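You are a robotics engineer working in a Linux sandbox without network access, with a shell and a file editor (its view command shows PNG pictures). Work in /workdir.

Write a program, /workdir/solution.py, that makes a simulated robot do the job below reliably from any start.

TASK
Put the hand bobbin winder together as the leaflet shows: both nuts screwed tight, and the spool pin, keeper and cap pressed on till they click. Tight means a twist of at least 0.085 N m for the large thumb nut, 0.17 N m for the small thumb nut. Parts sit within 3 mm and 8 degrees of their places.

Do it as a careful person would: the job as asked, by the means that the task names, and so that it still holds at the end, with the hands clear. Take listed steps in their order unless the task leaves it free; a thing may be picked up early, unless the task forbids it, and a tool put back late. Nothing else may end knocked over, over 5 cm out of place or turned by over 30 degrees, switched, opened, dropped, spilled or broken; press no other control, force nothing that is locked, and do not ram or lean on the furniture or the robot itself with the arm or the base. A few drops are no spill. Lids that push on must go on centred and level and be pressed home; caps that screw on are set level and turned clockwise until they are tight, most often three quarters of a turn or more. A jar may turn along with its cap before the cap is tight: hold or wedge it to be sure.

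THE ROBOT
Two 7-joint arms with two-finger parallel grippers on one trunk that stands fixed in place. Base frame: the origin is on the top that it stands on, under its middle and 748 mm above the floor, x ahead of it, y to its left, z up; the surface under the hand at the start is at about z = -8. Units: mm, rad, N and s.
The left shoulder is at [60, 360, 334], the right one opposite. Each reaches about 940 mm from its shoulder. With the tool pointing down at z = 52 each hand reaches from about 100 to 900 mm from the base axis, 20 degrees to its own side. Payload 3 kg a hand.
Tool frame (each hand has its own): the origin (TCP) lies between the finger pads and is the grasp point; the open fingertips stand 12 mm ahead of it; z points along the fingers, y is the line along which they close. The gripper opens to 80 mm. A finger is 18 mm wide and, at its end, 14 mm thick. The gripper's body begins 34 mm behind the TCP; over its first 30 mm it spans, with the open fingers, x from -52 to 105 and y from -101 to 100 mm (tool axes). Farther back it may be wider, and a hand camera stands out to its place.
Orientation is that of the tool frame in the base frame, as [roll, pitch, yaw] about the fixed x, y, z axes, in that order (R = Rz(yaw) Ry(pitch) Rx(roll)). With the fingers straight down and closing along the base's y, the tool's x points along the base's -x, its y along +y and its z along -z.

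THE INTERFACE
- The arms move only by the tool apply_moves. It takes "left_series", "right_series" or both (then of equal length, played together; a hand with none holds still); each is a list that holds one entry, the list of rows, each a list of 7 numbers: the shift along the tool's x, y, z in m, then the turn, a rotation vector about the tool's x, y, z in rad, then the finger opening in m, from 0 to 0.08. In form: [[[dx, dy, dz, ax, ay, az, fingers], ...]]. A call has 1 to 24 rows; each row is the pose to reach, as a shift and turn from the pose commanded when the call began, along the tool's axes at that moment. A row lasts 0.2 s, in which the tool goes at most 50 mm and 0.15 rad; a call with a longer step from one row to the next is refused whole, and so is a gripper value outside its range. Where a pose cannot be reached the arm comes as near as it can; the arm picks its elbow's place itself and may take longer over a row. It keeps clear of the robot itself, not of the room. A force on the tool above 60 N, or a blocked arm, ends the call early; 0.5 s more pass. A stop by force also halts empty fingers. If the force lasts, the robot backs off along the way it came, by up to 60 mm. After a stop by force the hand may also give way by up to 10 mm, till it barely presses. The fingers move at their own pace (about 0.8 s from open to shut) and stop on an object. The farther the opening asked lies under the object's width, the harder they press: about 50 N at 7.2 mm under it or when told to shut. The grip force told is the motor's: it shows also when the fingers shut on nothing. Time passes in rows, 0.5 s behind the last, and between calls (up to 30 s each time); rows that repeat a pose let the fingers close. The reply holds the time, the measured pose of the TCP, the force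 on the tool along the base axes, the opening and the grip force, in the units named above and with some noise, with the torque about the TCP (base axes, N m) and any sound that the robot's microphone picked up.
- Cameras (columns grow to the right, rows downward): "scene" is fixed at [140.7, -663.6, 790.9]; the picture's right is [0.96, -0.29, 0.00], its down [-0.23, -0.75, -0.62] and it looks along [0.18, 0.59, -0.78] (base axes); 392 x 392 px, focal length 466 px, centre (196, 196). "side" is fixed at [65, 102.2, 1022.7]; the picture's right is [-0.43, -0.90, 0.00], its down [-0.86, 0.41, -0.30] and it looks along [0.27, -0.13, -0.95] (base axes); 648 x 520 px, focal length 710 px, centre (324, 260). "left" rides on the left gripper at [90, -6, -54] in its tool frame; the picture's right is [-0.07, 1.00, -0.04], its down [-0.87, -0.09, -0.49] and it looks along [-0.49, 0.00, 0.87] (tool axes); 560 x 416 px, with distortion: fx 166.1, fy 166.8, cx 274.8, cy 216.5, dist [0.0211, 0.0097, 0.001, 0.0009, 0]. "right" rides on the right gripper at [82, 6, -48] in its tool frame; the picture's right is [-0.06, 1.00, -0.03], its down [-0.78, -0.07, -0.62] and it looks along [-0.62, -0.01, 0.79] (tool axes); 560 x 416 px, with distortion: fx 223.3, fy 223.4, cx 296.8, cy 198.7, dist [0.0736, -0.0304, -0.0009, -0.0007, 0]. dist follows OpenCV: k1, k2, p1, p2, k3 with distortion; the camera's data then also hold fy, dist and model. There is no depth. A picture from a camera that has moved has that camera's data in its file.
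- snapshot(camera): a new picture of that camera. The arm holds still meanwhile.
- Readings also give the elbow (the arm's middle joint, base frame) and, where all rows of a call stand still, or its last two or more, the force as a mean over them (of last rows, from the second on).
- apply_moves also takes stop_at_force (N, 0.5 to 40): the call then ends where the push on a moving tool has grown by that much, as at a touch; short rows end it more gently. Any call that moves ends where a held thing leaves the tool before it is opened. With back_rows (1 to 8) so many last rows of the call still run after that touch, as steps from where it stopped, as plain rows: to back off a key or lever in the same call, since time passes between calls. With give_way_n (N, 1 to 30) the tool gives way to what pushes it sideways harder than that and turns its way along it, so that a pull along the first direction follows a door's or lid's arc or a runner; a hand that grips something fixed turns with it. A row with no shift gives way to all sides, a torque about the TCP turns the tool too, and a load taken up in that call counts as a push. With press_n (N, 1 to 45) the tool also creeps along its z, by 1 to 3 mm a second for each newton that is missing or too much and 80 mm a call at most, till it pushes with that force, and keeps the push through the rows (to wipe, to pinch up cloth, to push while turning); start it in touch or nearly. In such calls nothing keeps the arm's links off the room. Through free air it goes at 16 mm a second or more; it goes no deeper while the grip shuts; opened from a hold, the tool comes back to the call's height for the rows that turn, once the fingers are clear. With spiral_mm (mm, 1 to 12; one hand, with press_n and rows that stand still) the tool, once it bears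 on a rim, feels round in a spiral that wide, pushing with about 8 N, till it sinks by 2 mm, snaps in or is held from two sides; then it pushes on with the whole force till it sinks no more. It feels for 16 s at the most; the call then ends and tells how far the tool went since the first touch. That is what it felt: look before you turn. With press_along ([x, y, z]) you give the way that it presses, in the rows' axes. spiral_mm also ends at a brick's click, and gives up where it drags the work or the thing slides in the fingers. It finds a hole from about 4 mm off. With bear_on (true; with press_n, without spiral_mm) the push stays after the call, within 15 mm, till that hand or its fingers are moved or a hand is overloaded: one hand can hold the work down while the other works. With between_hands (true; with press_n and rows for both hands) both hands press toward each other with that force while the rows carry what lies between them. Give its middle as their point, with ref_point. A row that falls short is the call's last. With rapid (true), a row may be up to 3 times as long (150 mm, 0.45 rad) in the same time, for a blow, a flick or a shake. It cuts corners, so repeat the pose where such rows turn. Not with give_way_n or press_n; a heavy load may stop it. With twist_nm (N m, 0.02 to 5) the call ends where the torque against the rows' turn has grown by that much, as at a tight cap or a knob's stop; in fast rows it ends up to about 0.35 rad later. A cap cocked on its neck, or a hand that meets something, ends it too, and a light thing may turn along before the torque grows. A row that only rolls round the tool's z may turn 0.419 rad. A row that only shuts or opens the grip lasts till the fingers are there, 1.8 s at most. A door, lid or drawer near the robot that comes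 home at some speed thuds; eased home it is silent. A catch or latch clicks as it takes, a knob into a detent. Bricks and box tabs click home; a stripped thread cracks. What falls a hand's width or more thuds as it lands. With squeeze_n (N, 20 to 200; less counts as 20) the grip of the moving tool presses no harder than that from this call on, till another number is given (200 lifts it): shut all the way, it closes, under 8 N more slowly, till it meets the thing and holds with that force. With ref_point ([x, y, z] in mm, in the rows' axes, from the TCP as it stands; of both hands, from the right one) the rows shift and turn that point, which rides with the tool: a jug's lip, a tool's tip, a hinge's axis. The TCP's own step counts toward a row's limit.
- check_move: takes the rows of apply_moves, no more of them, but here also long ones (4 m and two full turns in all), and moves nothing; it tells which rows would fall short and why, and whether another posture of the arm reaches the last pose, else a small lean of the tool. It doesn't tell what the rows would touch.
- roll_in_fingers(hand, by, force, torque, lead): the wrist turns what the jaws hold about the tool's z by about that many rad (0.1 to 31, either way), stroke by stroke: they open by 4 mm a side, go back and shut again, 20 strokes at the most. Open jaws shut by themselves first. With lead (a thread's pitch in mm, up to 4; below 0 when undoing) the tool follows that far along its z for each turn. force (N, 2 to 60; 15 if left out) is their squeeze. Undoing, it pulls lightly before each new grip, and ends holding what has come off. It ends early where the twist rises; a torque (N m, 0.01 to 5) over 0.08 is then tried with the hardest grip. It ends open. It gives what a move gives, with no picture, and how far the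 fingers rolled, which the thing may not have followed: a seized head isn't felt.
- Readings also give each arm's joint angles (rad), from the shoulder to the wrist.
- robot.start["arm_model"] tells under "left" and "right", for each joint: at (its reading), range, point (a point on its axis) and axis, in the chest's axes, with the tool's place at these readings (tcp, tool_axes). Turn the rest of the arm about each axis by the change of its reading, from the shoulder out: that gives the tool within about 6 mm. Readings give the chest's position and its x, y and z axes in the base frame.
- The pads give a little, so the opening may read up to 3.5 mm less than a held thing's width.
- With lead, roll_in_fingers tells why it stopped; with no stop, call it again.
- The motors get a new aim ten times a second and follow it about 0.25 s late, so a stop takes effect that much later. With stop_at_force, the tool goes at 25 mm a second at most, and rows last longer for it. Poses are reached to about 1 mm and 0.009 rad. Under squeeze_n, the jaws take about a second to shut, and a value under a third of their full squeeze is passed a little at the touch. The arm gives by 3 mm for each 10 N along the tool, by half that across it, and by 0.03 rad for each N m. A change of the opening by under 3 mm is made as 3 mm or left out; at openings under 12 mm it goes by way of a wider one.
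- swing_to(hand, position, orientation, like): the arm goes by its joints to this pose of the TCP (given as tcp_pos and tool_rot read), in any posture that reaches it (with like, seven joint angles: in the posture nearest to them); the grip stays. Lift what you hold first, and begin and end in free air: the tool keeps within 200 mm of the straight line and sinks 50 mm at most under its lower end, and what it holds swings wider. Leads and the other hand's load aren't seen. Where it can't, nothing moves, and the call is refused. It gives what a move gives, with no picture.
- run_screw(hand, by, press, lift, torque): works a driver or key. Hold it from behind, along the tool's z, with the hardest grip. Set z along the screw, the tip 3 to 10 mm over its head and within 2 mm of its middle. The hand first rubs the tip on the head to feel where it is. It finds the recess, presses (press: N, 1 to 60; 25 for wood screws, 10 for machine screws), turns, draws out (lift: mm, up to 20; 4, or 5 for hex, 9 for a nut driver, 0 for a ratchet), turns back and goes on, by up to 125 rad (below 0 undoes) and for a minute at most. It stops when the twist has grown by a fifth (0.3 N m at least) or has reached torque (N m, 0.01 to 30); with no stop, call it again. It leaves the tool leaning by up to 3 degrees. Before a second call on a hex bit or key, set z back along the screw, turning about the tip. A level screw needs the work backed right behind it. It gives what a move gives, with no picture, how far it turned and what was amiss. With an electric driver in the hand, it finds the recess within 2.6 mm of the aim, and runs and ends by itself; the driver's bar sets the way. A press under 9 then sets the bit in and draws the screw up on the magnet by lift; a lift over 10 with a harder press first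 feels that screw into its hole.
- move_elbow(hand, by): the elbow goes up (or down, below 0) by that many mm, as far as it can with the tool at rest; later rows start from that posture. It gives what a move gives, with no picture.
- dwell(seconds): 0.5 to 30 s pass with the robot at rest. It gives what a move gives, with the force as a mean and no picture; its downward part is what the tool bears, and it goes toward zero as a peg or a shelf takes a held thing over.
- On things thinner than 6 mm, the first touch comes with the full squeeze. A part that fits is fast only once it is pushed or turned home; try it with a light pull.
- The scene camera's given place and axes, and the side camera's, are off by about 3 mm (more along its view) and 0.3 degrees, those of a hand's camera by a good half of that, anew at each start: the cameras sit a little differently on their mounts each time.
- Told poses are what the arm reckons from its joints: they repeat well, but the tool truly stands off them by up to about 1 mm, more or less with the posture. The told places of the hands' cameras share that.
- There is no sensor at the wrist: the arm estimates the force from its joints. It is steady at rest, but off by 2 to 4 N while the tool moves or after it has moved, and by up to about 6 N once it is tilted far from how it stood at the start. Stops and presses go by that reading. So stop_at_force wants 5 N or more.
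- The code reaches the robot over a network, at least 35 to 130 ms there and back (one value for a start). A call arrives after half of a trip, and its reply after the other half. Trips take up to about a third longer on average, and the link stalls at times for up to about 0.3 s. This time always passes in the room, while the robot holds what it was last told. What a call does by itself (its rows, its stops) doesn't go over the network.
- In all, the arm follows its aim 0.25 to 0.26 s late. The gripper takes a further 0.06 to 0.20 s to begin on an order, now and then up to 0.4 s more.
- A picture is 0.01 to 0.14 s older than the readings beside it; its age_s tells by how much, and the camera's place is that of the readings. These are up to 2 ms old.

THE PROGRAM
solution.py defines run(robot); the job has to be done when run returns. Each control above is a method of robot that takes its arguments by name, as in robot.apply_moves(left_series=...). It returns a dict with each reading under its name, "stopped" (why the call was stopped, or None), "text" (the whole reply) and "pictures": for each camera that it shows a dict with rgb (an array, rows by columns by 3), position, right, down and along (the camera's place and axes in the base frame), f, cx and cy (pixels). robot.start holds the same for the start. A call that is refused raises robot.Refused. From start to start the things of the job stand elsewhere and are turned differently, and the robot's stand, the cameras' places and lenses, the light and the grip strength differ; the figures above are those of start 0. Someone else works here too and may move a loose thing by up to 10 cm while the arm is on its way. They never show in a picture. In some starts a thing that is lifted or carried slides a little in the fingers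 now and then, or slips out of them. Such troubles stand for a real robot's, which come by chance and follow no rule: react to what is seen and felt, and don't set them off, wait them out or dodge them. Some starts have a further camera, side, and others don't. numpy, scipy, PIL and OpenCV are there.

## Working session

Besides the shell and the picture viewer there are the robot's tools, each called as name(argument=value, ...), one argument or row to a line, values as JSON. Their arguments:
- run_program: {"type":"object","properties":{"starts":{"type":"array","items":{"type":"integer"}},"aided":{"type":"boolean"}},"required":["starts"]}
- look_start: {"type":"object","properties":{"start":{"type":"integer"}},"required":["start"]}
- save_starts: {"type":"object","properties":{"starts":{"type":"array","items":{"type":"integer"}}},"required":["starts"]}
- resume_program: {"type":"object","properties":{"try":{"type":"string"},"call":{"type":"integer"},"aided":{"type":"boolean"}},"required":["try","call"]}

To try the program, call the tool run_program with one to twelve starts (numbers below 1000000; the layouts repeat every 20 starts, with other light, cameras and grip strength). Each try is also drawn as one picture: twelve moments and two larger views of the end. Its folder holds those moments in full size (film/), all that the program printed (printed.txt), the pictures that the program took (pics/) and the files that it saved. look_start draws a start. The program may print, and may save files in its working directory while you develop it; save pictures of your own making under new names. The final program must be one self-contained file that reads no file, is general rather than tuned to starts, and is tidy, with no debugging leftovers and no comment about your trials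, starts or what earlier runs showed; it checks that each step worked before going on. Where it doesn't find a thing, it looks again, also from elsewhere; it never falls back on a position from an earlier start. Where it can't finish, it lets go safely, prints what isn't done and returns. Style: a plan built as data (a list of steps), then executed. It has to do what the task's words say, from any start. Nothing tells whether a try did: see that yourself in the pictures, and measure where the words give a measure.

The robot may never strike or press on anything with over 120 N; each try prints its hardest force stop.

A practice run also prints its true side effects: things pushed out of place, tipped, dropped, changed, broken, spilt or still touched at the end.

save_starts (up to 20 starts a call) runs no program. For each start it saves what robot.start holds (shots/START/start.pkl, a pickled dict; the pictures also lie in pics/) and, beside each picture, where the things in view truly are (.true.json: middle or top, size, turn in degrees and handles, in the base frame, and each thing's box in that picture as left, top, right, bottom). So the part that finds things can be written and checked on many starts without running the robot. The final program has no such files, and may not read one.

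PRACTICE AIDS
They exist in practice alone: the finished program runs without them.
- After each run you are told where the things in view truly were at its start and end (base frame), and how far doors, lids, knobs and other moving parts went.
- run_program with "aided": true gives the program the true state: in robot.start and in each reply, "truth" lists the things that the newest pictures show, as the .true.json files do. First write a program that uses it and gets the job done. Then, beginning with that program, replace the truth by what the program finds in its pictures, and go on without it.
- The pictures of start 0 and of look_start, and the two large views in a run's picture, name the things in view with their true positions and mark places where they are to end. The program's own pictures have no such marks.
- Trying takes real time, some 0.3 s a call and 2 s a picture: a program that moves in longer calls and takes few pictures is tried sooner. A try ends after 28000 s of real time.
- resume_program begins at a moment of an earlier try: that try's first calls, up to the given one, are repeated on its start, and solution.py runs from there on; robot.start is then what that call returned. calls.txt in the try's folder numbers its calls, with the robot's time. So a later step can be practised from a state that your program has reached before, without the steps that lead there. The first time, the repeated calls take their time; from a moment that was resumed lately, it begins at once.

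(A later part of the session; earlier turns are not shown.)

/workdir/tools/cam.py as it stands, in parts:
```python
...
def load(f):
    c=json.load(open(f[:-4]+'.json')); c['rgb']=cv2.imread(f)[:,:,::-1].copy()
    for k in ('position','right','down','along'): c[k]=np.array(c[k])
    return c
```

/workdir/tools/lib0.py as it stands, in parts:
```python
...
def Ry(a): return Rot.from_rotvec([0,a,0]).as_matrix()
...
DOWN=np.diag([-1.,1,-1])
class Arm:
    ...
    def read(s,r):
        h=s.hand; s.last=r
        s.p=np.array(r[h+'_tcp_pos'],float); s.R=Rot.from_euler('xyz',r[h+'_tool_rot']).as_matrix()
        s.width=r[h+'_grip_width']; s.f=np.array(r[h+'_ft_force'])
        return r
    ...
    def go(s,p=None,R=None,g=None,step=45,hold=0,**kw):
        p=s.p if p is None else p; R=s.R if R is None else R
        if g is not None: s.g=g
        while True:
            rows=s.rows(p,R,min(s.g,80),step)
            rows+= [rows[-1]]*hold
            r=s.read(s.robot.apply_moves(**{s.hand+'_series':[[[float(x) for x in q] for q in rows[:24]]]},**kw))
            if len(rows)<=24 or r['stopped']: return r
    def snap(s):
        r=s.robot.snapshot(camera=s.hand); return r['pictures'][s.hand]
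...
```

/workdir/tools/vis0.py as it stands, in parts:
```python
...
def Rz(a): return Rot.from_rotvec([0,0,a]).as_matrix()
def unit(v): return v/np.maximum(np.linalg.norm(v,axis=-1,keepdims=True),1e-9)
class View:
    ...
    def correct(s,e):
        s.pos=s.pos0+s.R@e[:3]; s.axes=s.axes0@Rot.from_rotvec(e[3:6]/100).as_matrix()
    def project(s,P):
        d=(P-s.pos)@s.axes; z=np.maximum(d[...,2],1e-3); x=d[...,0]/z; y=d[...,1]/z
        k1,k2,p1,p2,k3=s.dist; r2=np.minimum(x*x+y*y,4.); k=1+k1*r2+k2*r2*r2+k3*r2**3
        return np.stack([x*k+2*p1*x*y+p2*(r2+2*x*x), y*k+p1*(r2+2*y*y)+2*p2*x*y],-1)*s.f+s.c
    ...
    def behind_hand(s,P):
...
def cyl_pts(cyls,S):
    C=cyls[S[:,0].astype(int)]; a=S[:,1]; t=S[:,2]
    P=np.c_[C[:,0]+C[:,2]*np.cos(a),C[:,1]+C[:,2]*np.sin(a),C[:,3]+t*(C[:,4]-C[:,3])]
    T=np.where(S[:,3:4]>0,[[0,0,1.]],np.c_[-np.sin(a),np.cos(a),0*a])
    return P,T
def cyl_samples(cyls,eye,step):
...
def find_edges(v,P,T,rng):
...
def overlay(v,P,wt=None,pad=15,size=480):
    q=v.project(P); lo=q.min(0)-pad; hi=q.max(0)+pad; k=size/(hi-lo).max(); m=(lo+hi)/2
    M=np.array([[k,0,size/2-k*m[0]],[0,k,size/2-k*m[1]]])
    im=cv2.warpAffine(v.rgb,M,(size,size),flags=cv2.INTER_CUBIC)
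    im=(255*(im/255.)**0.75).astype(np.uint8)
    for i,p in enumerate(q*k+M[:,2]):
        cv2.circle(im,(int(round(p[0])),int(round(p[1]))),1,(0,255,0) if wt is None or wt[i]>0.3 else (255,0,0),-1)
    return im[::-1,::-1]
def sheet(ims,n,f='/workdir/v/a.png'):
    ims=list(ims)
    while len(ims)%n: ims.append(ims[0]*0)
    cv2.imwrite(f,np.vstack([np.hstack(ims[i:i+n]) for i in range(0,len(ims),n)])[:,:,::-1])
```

View /workdir/v/a.png

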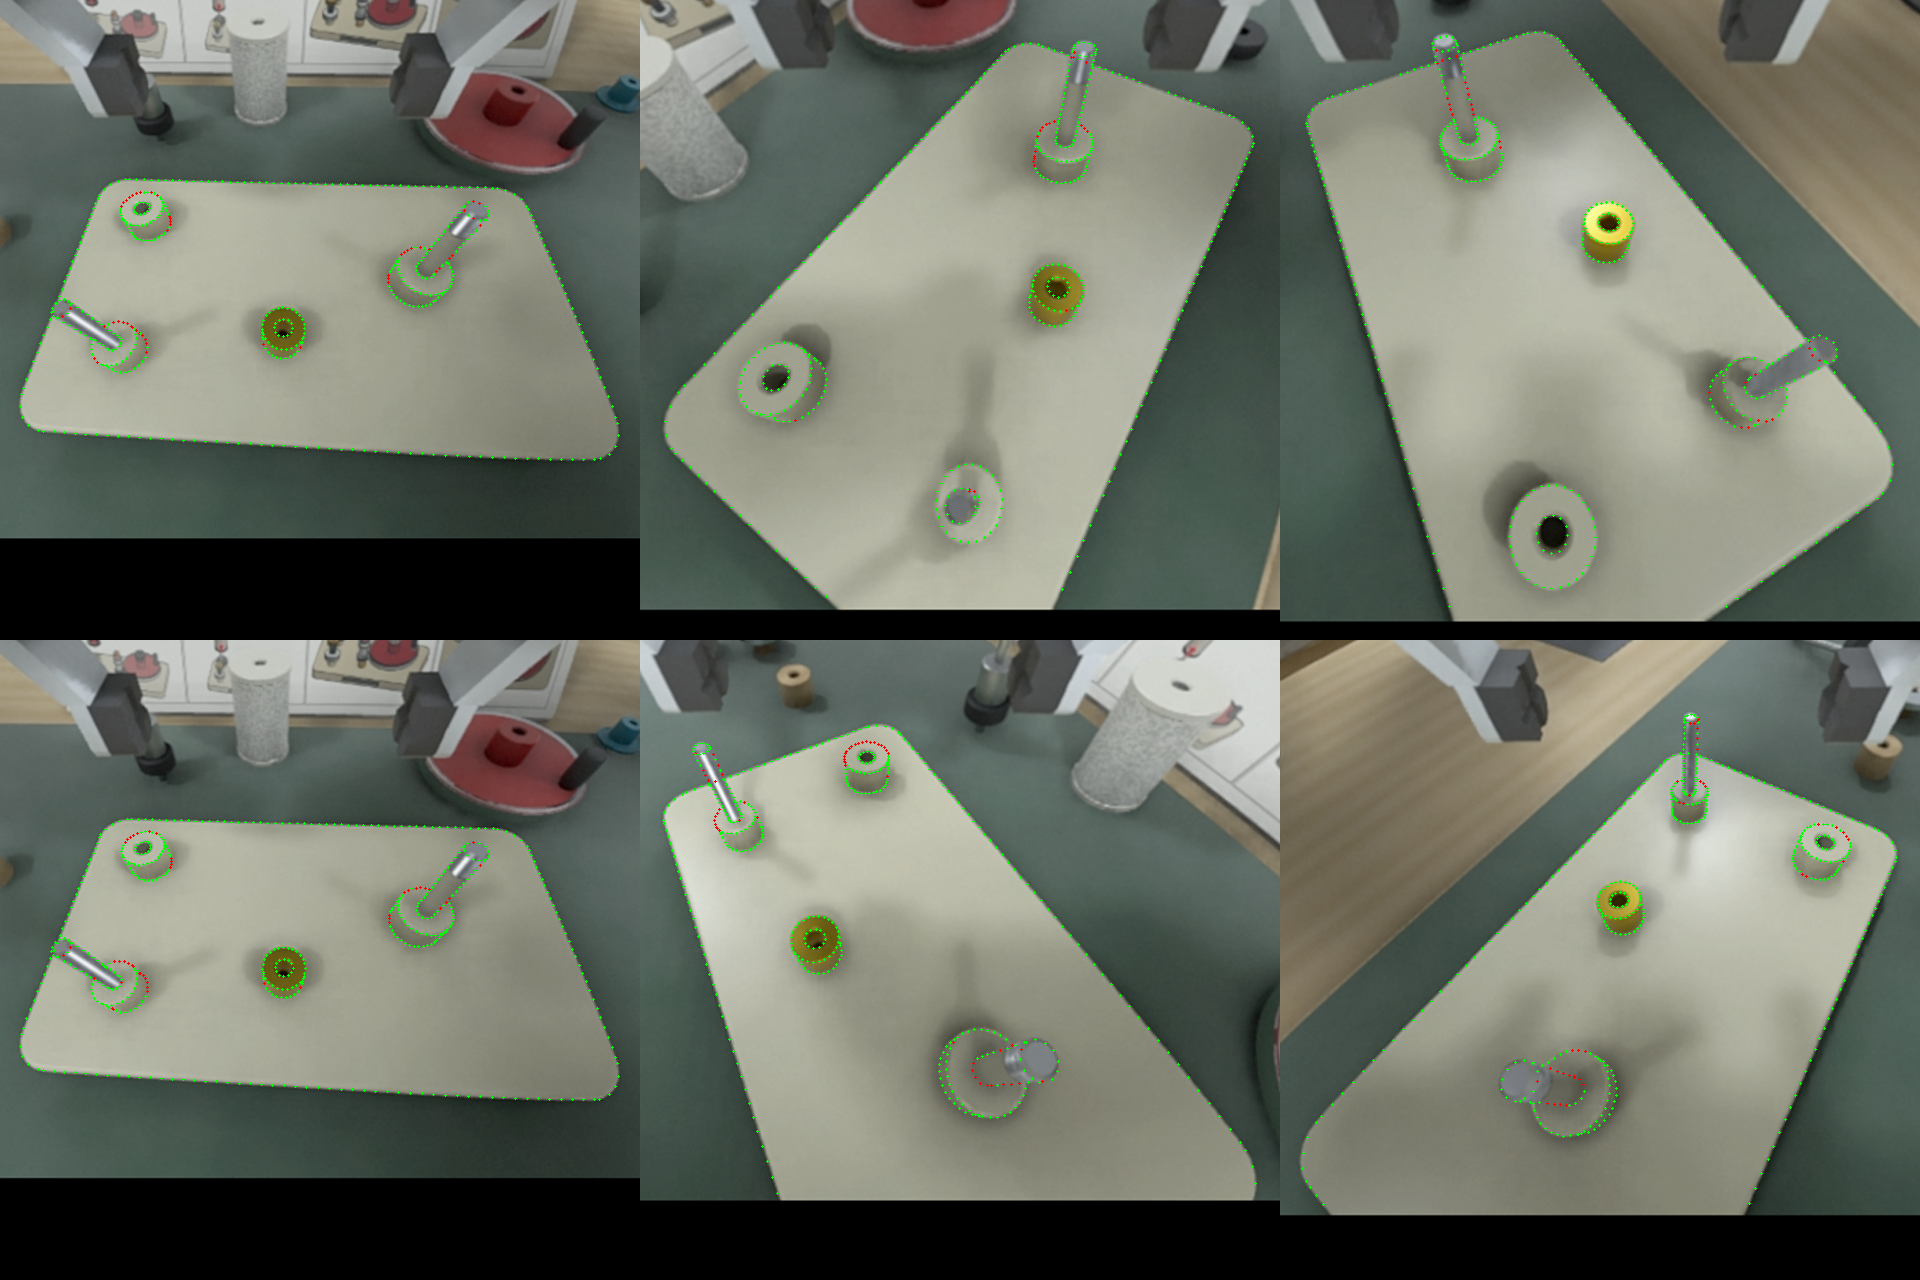

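```bash
cd /workdir
cat > tools/e4.py <<'E'
def run(robot):
    L=Arm(robot,'left'); Rr=Arm(robot,'right')
    out=[]
    def shot(a,p,yaw,tilt=0):
        R=Rz(np.radians(yaw))@Ry(-np.radians(tilt))@DOWN
        a.go([a.p[0],a.p[1],125]); a.go([p[0],p[1],125],R); r=a.go(p,R,hold=2); out.append((a.hand,a.p,a.R,a.width,a.snap())); print(r['stopped'])
    Rr.go([350,-520,330],DOWN)
    L.go([400,360,200],DOWN)
    for p,y,t in (([445,430,50],0,0),([440,440,50],40,0),([400,345,65],0,0),([400,330,65],-90,0),([330,335,70],0,0),([330,335,70],-120,0),([330,335,70],60,0),([340,330,70],-200,0),
        ([470,170,95],-90,0),([478,190,50],-90,20),([500,110,95],0,0),([490,110,95],-50,0),([450,260,60],-60,10)):
        if y==-200: L.go([340,330,125],Rz(-1.5)@DOWN)
        shot(L,p,y,t)
    L.go([450,260,200]);L.go([350,520,330],DOWN)
    Rr.go([400,-300,200],DOWN)
    for p,y,t in (([302,-272,45],0,0),([302,-272,45],90,0),([313,-149,50],0,0),([313,-149,50],90,0),([525,-300,45],0,0),([525,-300,45],90,0),([520,-199,55],0,0),([505,-199,55],60,0),([480,-90,75],0,0),([470,-110,75],70,0),([420,-125,45],30,25)):
        shot(Rr,p,y,t)
    pickle.dump(out,open('cal.pkl','wb'))
E
cat tools/lib0.py tools/e4.py > solution.py
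```

```text
(no output)
```

run_program(
  starts=[24],
)

```text
start 24: the program ran to its end; ended at 132 s after 102 calls; force stops 0; side effects: none; picture: runs/005_start24/film.png
truly, at the start (base frame, mm): crank wheel middle [492.0, -90.0, 28.0], turned -133.0 degrees; drive spindle middle [478.0, 149.0, 42.0], turned 17.0 degrees; long-arm bobbin middle [302.0, -272.0, 15.0], turned 26.0 degrees; tension disc middle [395.0, 303.0, 24.0], turned -98.0 degrees; tension disc middle [396.0, 372.0, 24.0], turned -91.0 degrees; tension spring middle [525.0, -300.0, 17.0], turned 72.0 degrees; large spool middle [512.0, 78.0, 40.0], turned 179.0 degrees; large thumb nut middle [313.0, -149.0, 16.0], turned -14.0 degrees; bobbin keeper middle [449.0, 437.0, 17.0], turned 13.0 degrees; small thumb nut middle [411.0, 416.0, 16.0], turned 30.0 degrees; spool pin middle [327.0, 337.0, 22.0], turned 148.0 degrees; spool cap middle [527.0, -199.0, 18.0], turned -155.0 degrees; bobbin winder leaflet middle [664.0, 43.0, 132.0], turned -91.0 degrees; project board middle [389.0, 49.0, 14.0], turned -91.0 degrees; winder base middle [355.0, 49.0, 48.0], turned -91.0 degrees
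truly, at the end (base frame, mm): crank wheel middle [492.0, -90.0, 28.0], turned -133.0 degrees; drive spindle middle [478.0, 149.0, 42.0], turned 17.0 degrees; long-arm bobbin middle [302.0, -272.0, 15.0], turned 26.0 degrees; tension disc middle [395.0, 303.0, 24.0], turned -98.0 degrees; tension disc middle [396.0, 372.0, 24.0], turned -91.0 degrees; tension spring middle [525.0, -300.0, 17.0], turned 72.0 degrees; large spool middle [455.0, 73.0, 40.0], turned 178.0 degrees; large thumb nut middle [313.0, -149.0, 16.0], turned -14.0 degrees; bobbin keeper middle [449.0, 437.0, 17.0], turned 13.0 degrees; small thumb nut middle [411.0, 416.0, 16.0], turned 30.0 degrees; spool pin middle [329.0, 339.0, 22.0], turned 99.0 degrees; spool cap middle [527.0, -199.0, 18.0], turned -155.0 degrees; project board middle [389.0, 49.0, 14.0], turned -91.0 degrees; winder base middle [355.0, 49.0, 48.0], turned -91.0 degrees; bobbin winder leaflet middle [664.0, 43.0, 132.0], turned -91.0 degrees
None
None
None
None
None
None
None
None
None
None
None
None
None
None
None
None
None
None
None
None
None
None
None
None
```

```bash
cd /workdir; cat > tools/fitparts.py <<'E'
import sys; sys.path.insert(0,'/workdir/tools')
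from vis0 import *
np.set_printoptions(precision=2,suppress=True,linewidth=150)
D=pickle.load(open('/workdir/runs/005_start24/cal.pkl','rb'))
V=[View(c,p,R,w,h) for h,p,R,w,c in D]
E=dict(left=[2.81,-0.31,-4.6,-0.13,0.04,-0.28],right=[-0.03,-0.9,-4.4,-0.14,0.06,-0.04])
for v in V: v.correct(np.array(E[v.hand]))
sc=0.979
M={'wheel':([492,-90,9.6],[[55,0,9],[12,9,28],[4.5,28,28]]),
'spindle':([478,149,9.6],[[3,0,13],[13,13,22],[9,22,44],[3,44,66]]),
'bobbin':([302,-272,9.6],[[12.5,0,1],[11.5,1,10],[12.5,10,11],[3.6,11,11]]),
'disc':([396,372,21.4],[[17,0,5],[3.6,5,5],[8,-12,0]]),
'spring':([525,-300,9.6],[[7.5,0,16]]),
'spool':([512,78,9.6],[[20,0,2],[19,2,60],[20,60,62],[3.8,62,62]]),
'lnut':([313,-149,9.6],[[14.7,0,14],[4,14,14]]),
'keeper':([449,437,9.6],[[8,0,15]]),
'snut':([411,416,9.6],[[12.5,0,14],[3,14,14]]),
'cap':([527,-199,9.6],[[16,0,3],[8,3,17],[3,17,17]]),
'pin':(None,[[3.5,0,13],[19,13,23],[3,23,99]]),
'holder':([395,235,9.6],[[10,0,19],[3.6,19,19]]),
}
ims=[]
for name,(o,prof) in M.items():
    if len(sys.argv)>1 and name not in sys.argv[1:]: continue
    R=np.eye(3)
    if o is None:
        R=Rz(np.radians(148))@Rot.from_rotvec([0,np.radians(102),0]).as_matrix(); o=np.array([327,337,22])-R[:,2]*48.5
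    o=np.array(o,float); prof=np.array(prof,float); mid=o+R[:,2]*prof[:,2].max()/2
    W=sorted([v for v in V if unit(mid-v.pos)@v.axes[:,2]>0.75 and not v.behind_hand(mid[None])[0]],key=lambda v:np.linalg.norm(v.pos-mid))[:4]
    C=np.c_[np.zeros((len(prof),2)),prof]
    for v in W[:2]:
        S=cyl_samples(C,R.T@(v.pos-o)/sc,2.5); P,T=cyl_pts(C,S); ims.append(overlay(v,P*sc@R.T+o,size=330,pad=8))
sheet(ims,6)
E
python3 tools/fitparts.py
```

```text
(no output)
```

View /workdir/v/a.png

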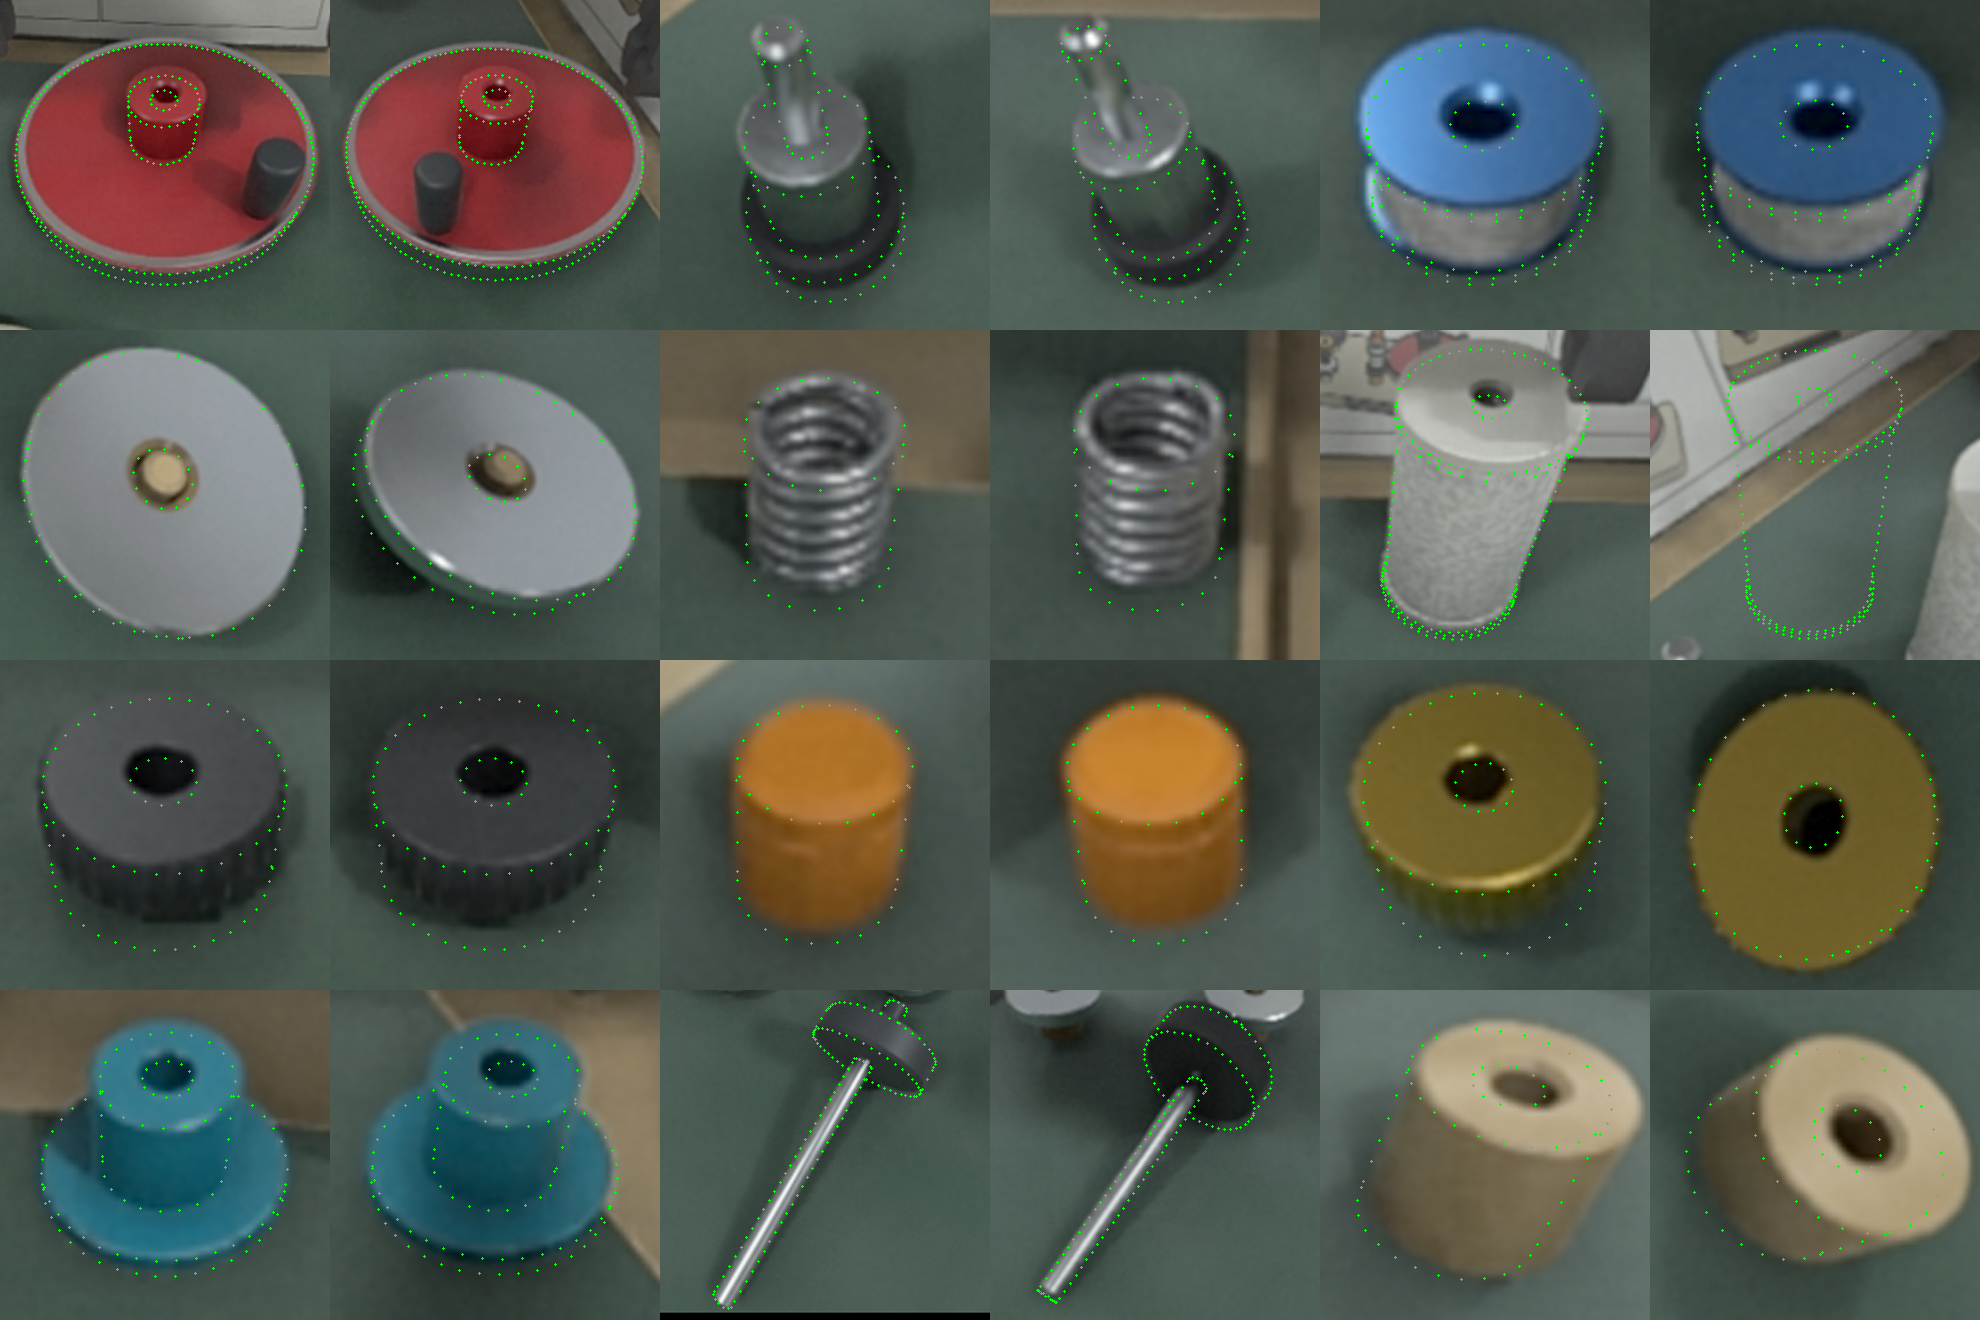

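```bash
cd /workdir; python3 - <<'E'
s=open('tools/fitparts.py').read()
s=s[:s.index("M={")].replace("-4.6","-4.9").replace("-4.4","-5.0")+'''
M={'wheel':([492,-90,9.6],lambda a:[[a[0],a[1],a[2]],[a[3],a[2],a[4]],[a[5],a[4],a[4]],[a[6],a[2],a[2]]],[55,0,9.5,13,30,4.5,52]),
'spindle':([478,149,9.6],lambda a:[[3,0,a[0]],[a[1],a[0],a[2]],[a[3],a[2],a[4]],[a[5],a[4],a[6]]],[14,13,23,9,46,3,66]),
'bobbin':([302,-272,9.6],lambda a:[[a[0],a[1],a[1]+1],[a[2],a[1]+1,a[3]-1],[a[0],a[3]-1,a[3]],[a[4],a[3],a[3]]],[12.5,0,11.5,11,3.8]),
'disc':([396,372,21.4],lambda a:[[a[0],a[1],a[2]],[a[3],a[2],a[2]]],[17,0,5,4.2]),
'spring':([525,-300,9.6],lambda a:[[a[0],a[1],a[2]]],[7.3,0,16]),
'spool':([455,73,9.6],lambda a:[[a[0],a[1],a[2]],[a[3],a[2],a[2]]],[20,0,62,4]),
'lnut':([313,-149,9.6],lambda a:[[a[0],a[1],a[2]],[a[3],a[2],a[2]]],[14.7,4,14,4.3]),
'keeper':([449,437,9.6],lambda a:[[a[0],a[1],a[2]]],[8,0,15]),
'snut':([411,416,9.6],lambda a:[[a[0],a[1],a[2]],[a[3],a[2],a[2]]],[12.5,4,14,3.3]),
'cap':([527,-199,9.6],lambda a:[[a[0],a[1],a[2]],[a[3],a[2],a[4]],[a[5],a[4],a[4]]],[16,0,2.5,9,17,3.3]),
'pin':(None,lambda a:[[a[0],0,a[1]],[a[2],a[1],a[3]],[a[4],a[3],a[5]]],[3.5,13,19,23,3,99]),
'holder':([392.5,233,9.6],lambda a:[[a[0],a[1],a[2]],[a[3],a[2],a[2]]],[11,0,19,4]),
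}
ims=[]
for name,(o,prof,a0) in M.items():
    R0=np.eye(3)
    if o is None:
        R0=Rz(np.radians(148))@Rot.from_rotvec([0,np.radians(102),0]).as_matrix(); o=np.array([327,337,22])-R0[:,2]*48.5
    o=np.array(o,float); mid=o+R0[:,2]*np.array(prof(a0))[:,2].max()/2
    W=sorted([v for v in (V if name!='spool' else V[11:]) if unit(mid-v.pos)@v.axes[:,2]>0.7 and not v.behind_hand(mid[None])[0]],key=lambda v:np.linalg.norm(v.pos-mid))[:5]
    def model(x):
        p=np.array(prof(x[5:]),float)
        if name=='pin': return np.c_[np.zeros((len(p),2)),p],o+x[:3],R0@Rot.from_rotvec([x[3]/50,x[4]/50,0]).as_matrix()
        return np.c_[np.zeros((len(p),2)),p],o+[x[0],x[1],0],R0
    x=x0=np.r_[np.zeros(5),a0]
    for rng in (4,3,2,2,1.5):
        C,t,R=model(x); obs=[]
        for v in W:
            S=cyl_samples(C,R.T@(v.pos-t)/sc,1.5); P,T=cyl_pts(C,S); P=P*sc@R.T+t
            obs.append((v,S,P,*find_edges(v,P,T@R.T,rng)))
        def res(x):
            C,t,R=model(x)
            return np.concatenate([((v.project(cyl_pts(C,S)[0]*sc@R.T+t)-q)*n).sum(1)*wt for v,S,_,q,n,wt,ok in obs]+[(x-x0)*0.05])
        r=least_squares(res,x,loss='cauchy',f_scale=rng/4,max_nfev=10); x=r.x
    print(name,x[:5],x[5:],round(np.median(np.abs(r.fun[r.fun!=0])),2))
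    ims+=[overlay(v,P[ok],wt[ok],size=260,pad=6) for v,S,P,q,n,wt,ok in (obs[0],obs[2])]
sheet(ims,6)
'''
open('tools/fitparts.py','w').write(s)
E
python3 tools/fitparts.py
```

```text
wheel [-0.7  -0.73  0.   -0.    0.  ] [55.16  0.45 12.75 12.73 31.98  4.12 53.54] 0.36
spindle [ 0.81 -0.19  0.   -0.    0.  ] [16.65 12.92 25.7   9.04 46.85  2.92 67.35] 0.25
bobbin [-0.45 -0.7   0.    0.    0.  ] [12.42  2.64 11.55 13.87  4.19] 0.2
disc [ 0.11  0.29 -0.    0.    0.  ] [16.97  2.14  6.21  3.9 ] 0.34
spring [ 0.2  0.6  0.   0.  -0. ] [ 6.55  3.72 16.55] 0.49
spool [ 0.37 -0.56  0.   -0.   -0.  ] [20.06  2.16 63.53  4.  ] 0.3Traceback (most recent call last):
  File "/workdir/tools/fitparts.py", line 45, in <module>
    ims+=[overlay(v,P[ok],wt[ok],size=260,pad=6) for v,S,P,q,n,wt,ok in (obs[0],obs[2])]
                                                                                ~~~^^^
IndexError: list index out of range
```

View /workdir/v/a.png

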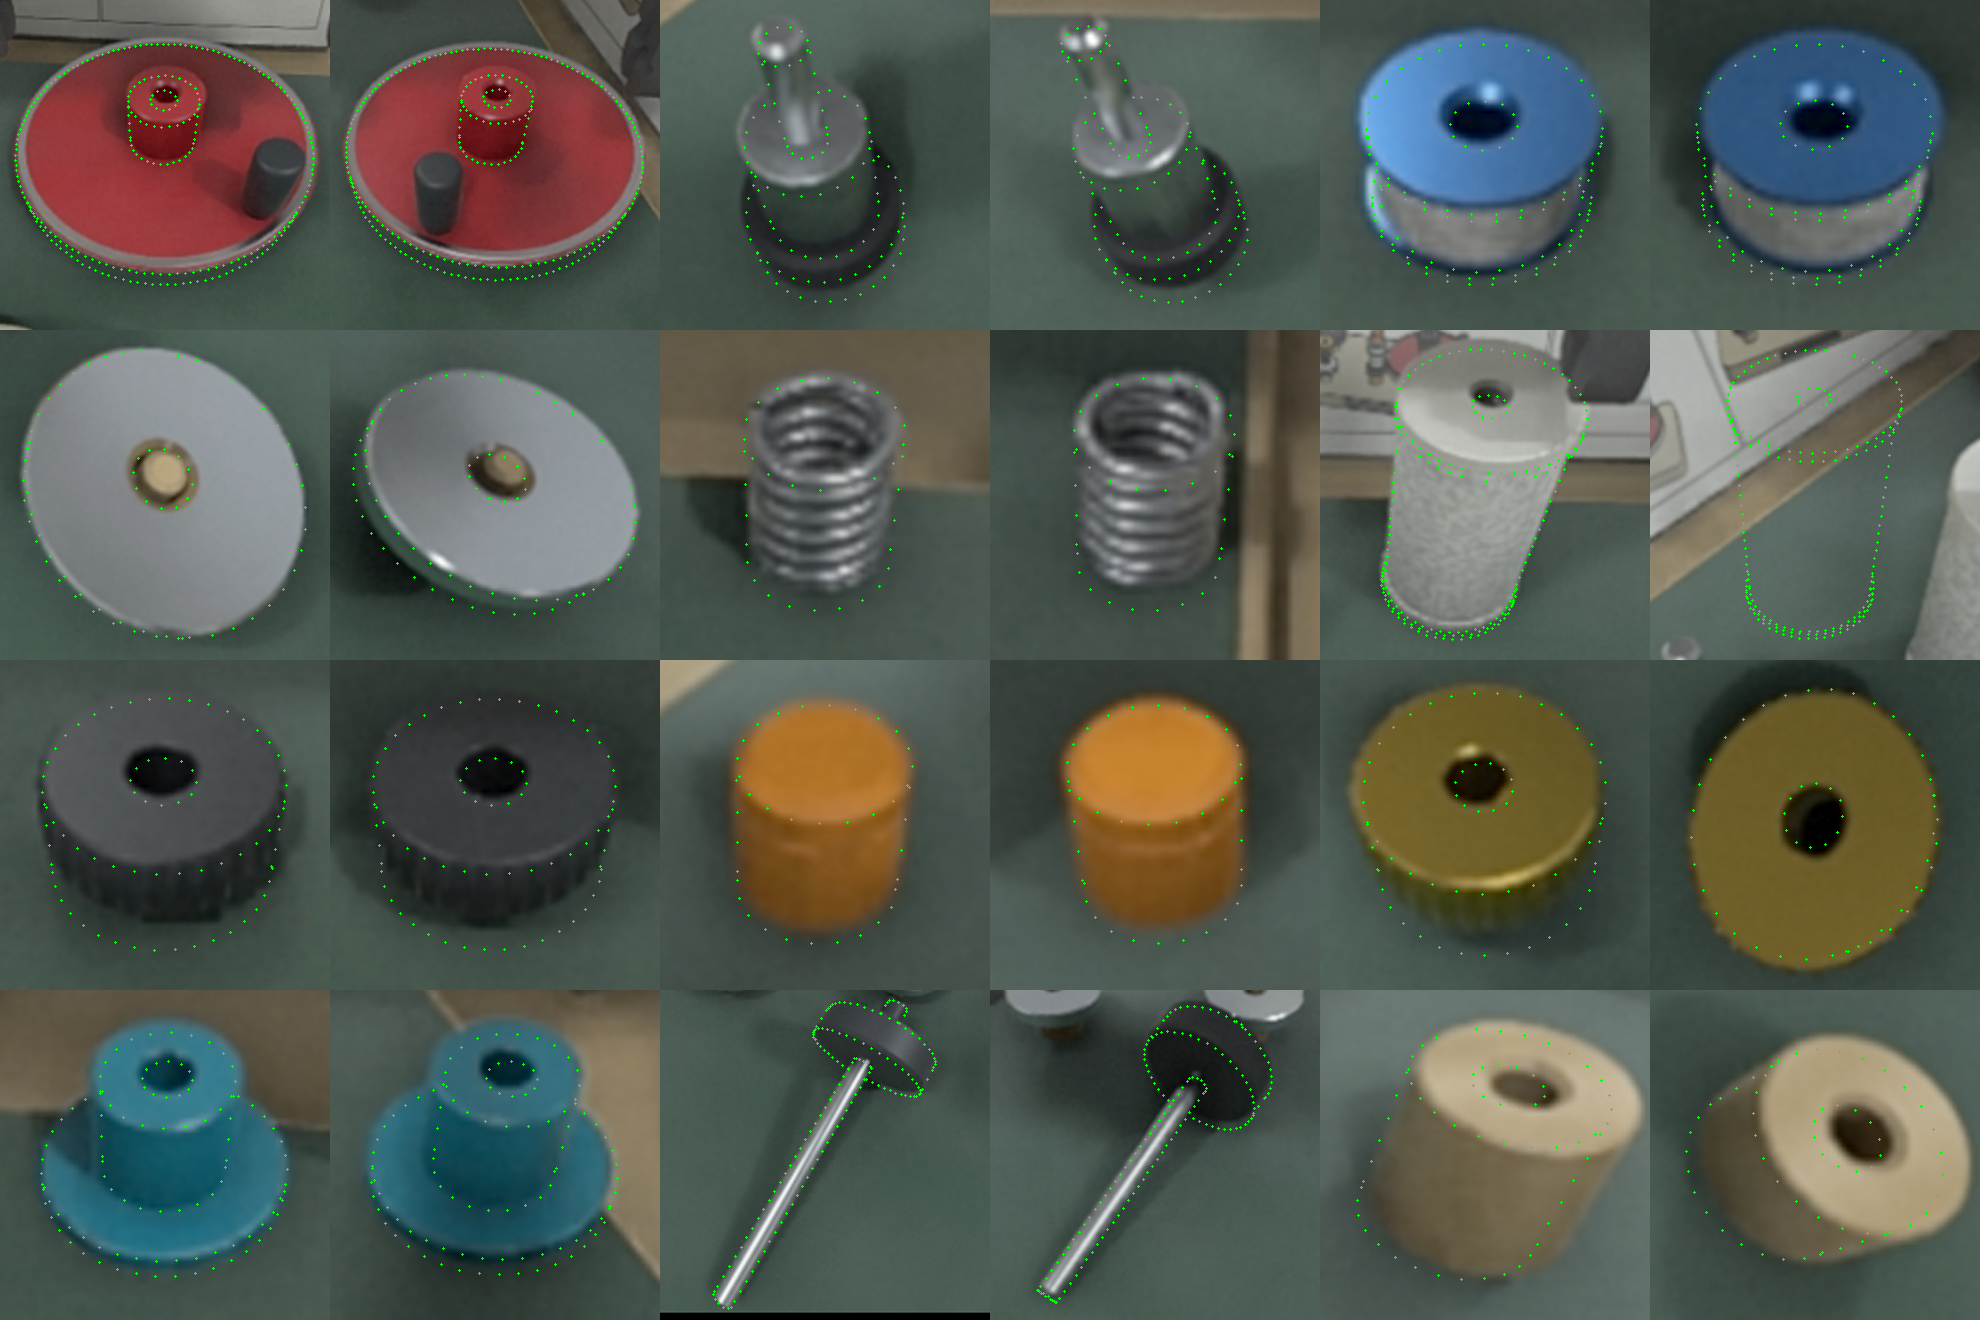

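```bash
cd /workdir; sed -i 's/-4.9,/-3.66,/; s/-5.0,/-3.12,/; s/(obs\[0\],obs\[2\])/(obs[0],obs[min(2,len(obs)-1)])/' tools/fitparts.py; python3 tools/fitparts.py
```

```text
wheel [-0.51 -0.6  -0.   -0.    0.  ] [54.2   1.18 11.66 12.89 30.13  4.21 50.77] 0.2
spindle [ 0.81 -0.19  0.    0.    0.  ] [15.41 12.92 24.54  9.02 45.62  2.93 66.08] 0.25
bobbin [-0.47 -0.72 -0.   -0.    0.  ] [12.41  0.78 11.58 11.99  4.19] 0.18
disc [ 0.07  0.32 -0.   -0.   -0.  ] [16.98  4.96  4.97  4.2 ] 0.35
spring [-0.13  0.2   0.    0.    0.  ] [ 7.1   2.93 15.63] 0.34
spool [ 0.35 -0.5  -0.    0.    0.  ] [20.05  0.99 62.32  3.87] 0.28
lnut [-0.22  0.15 -0.   -0.   -0.  ] [14.62  2.36 14.14  4.18] 0.35
keeper [-0.08  0.03 -0.   -0.   -0.  ] [ 8.01  1.3  14.23] 0.14
snut [-0.26  0.67 -0.    0.    0.  ] [12.57  5.1  14.04  3.23] 0.3
cap [-0.96  0.26  0.   -0.    0.  ] [15.91  2.95  3.12  8.84 17.22  3.11] 0.26
pin [-0.08  0.15  0.5  -0.08 -0.29] [ 3.76 12.72 18.32 22.42  1.52 97.67] 0.33
holder [ 0.89  1.65  0.   -0.    0.  ] [10.91  0.95 18.47  3.68] 0.26
```

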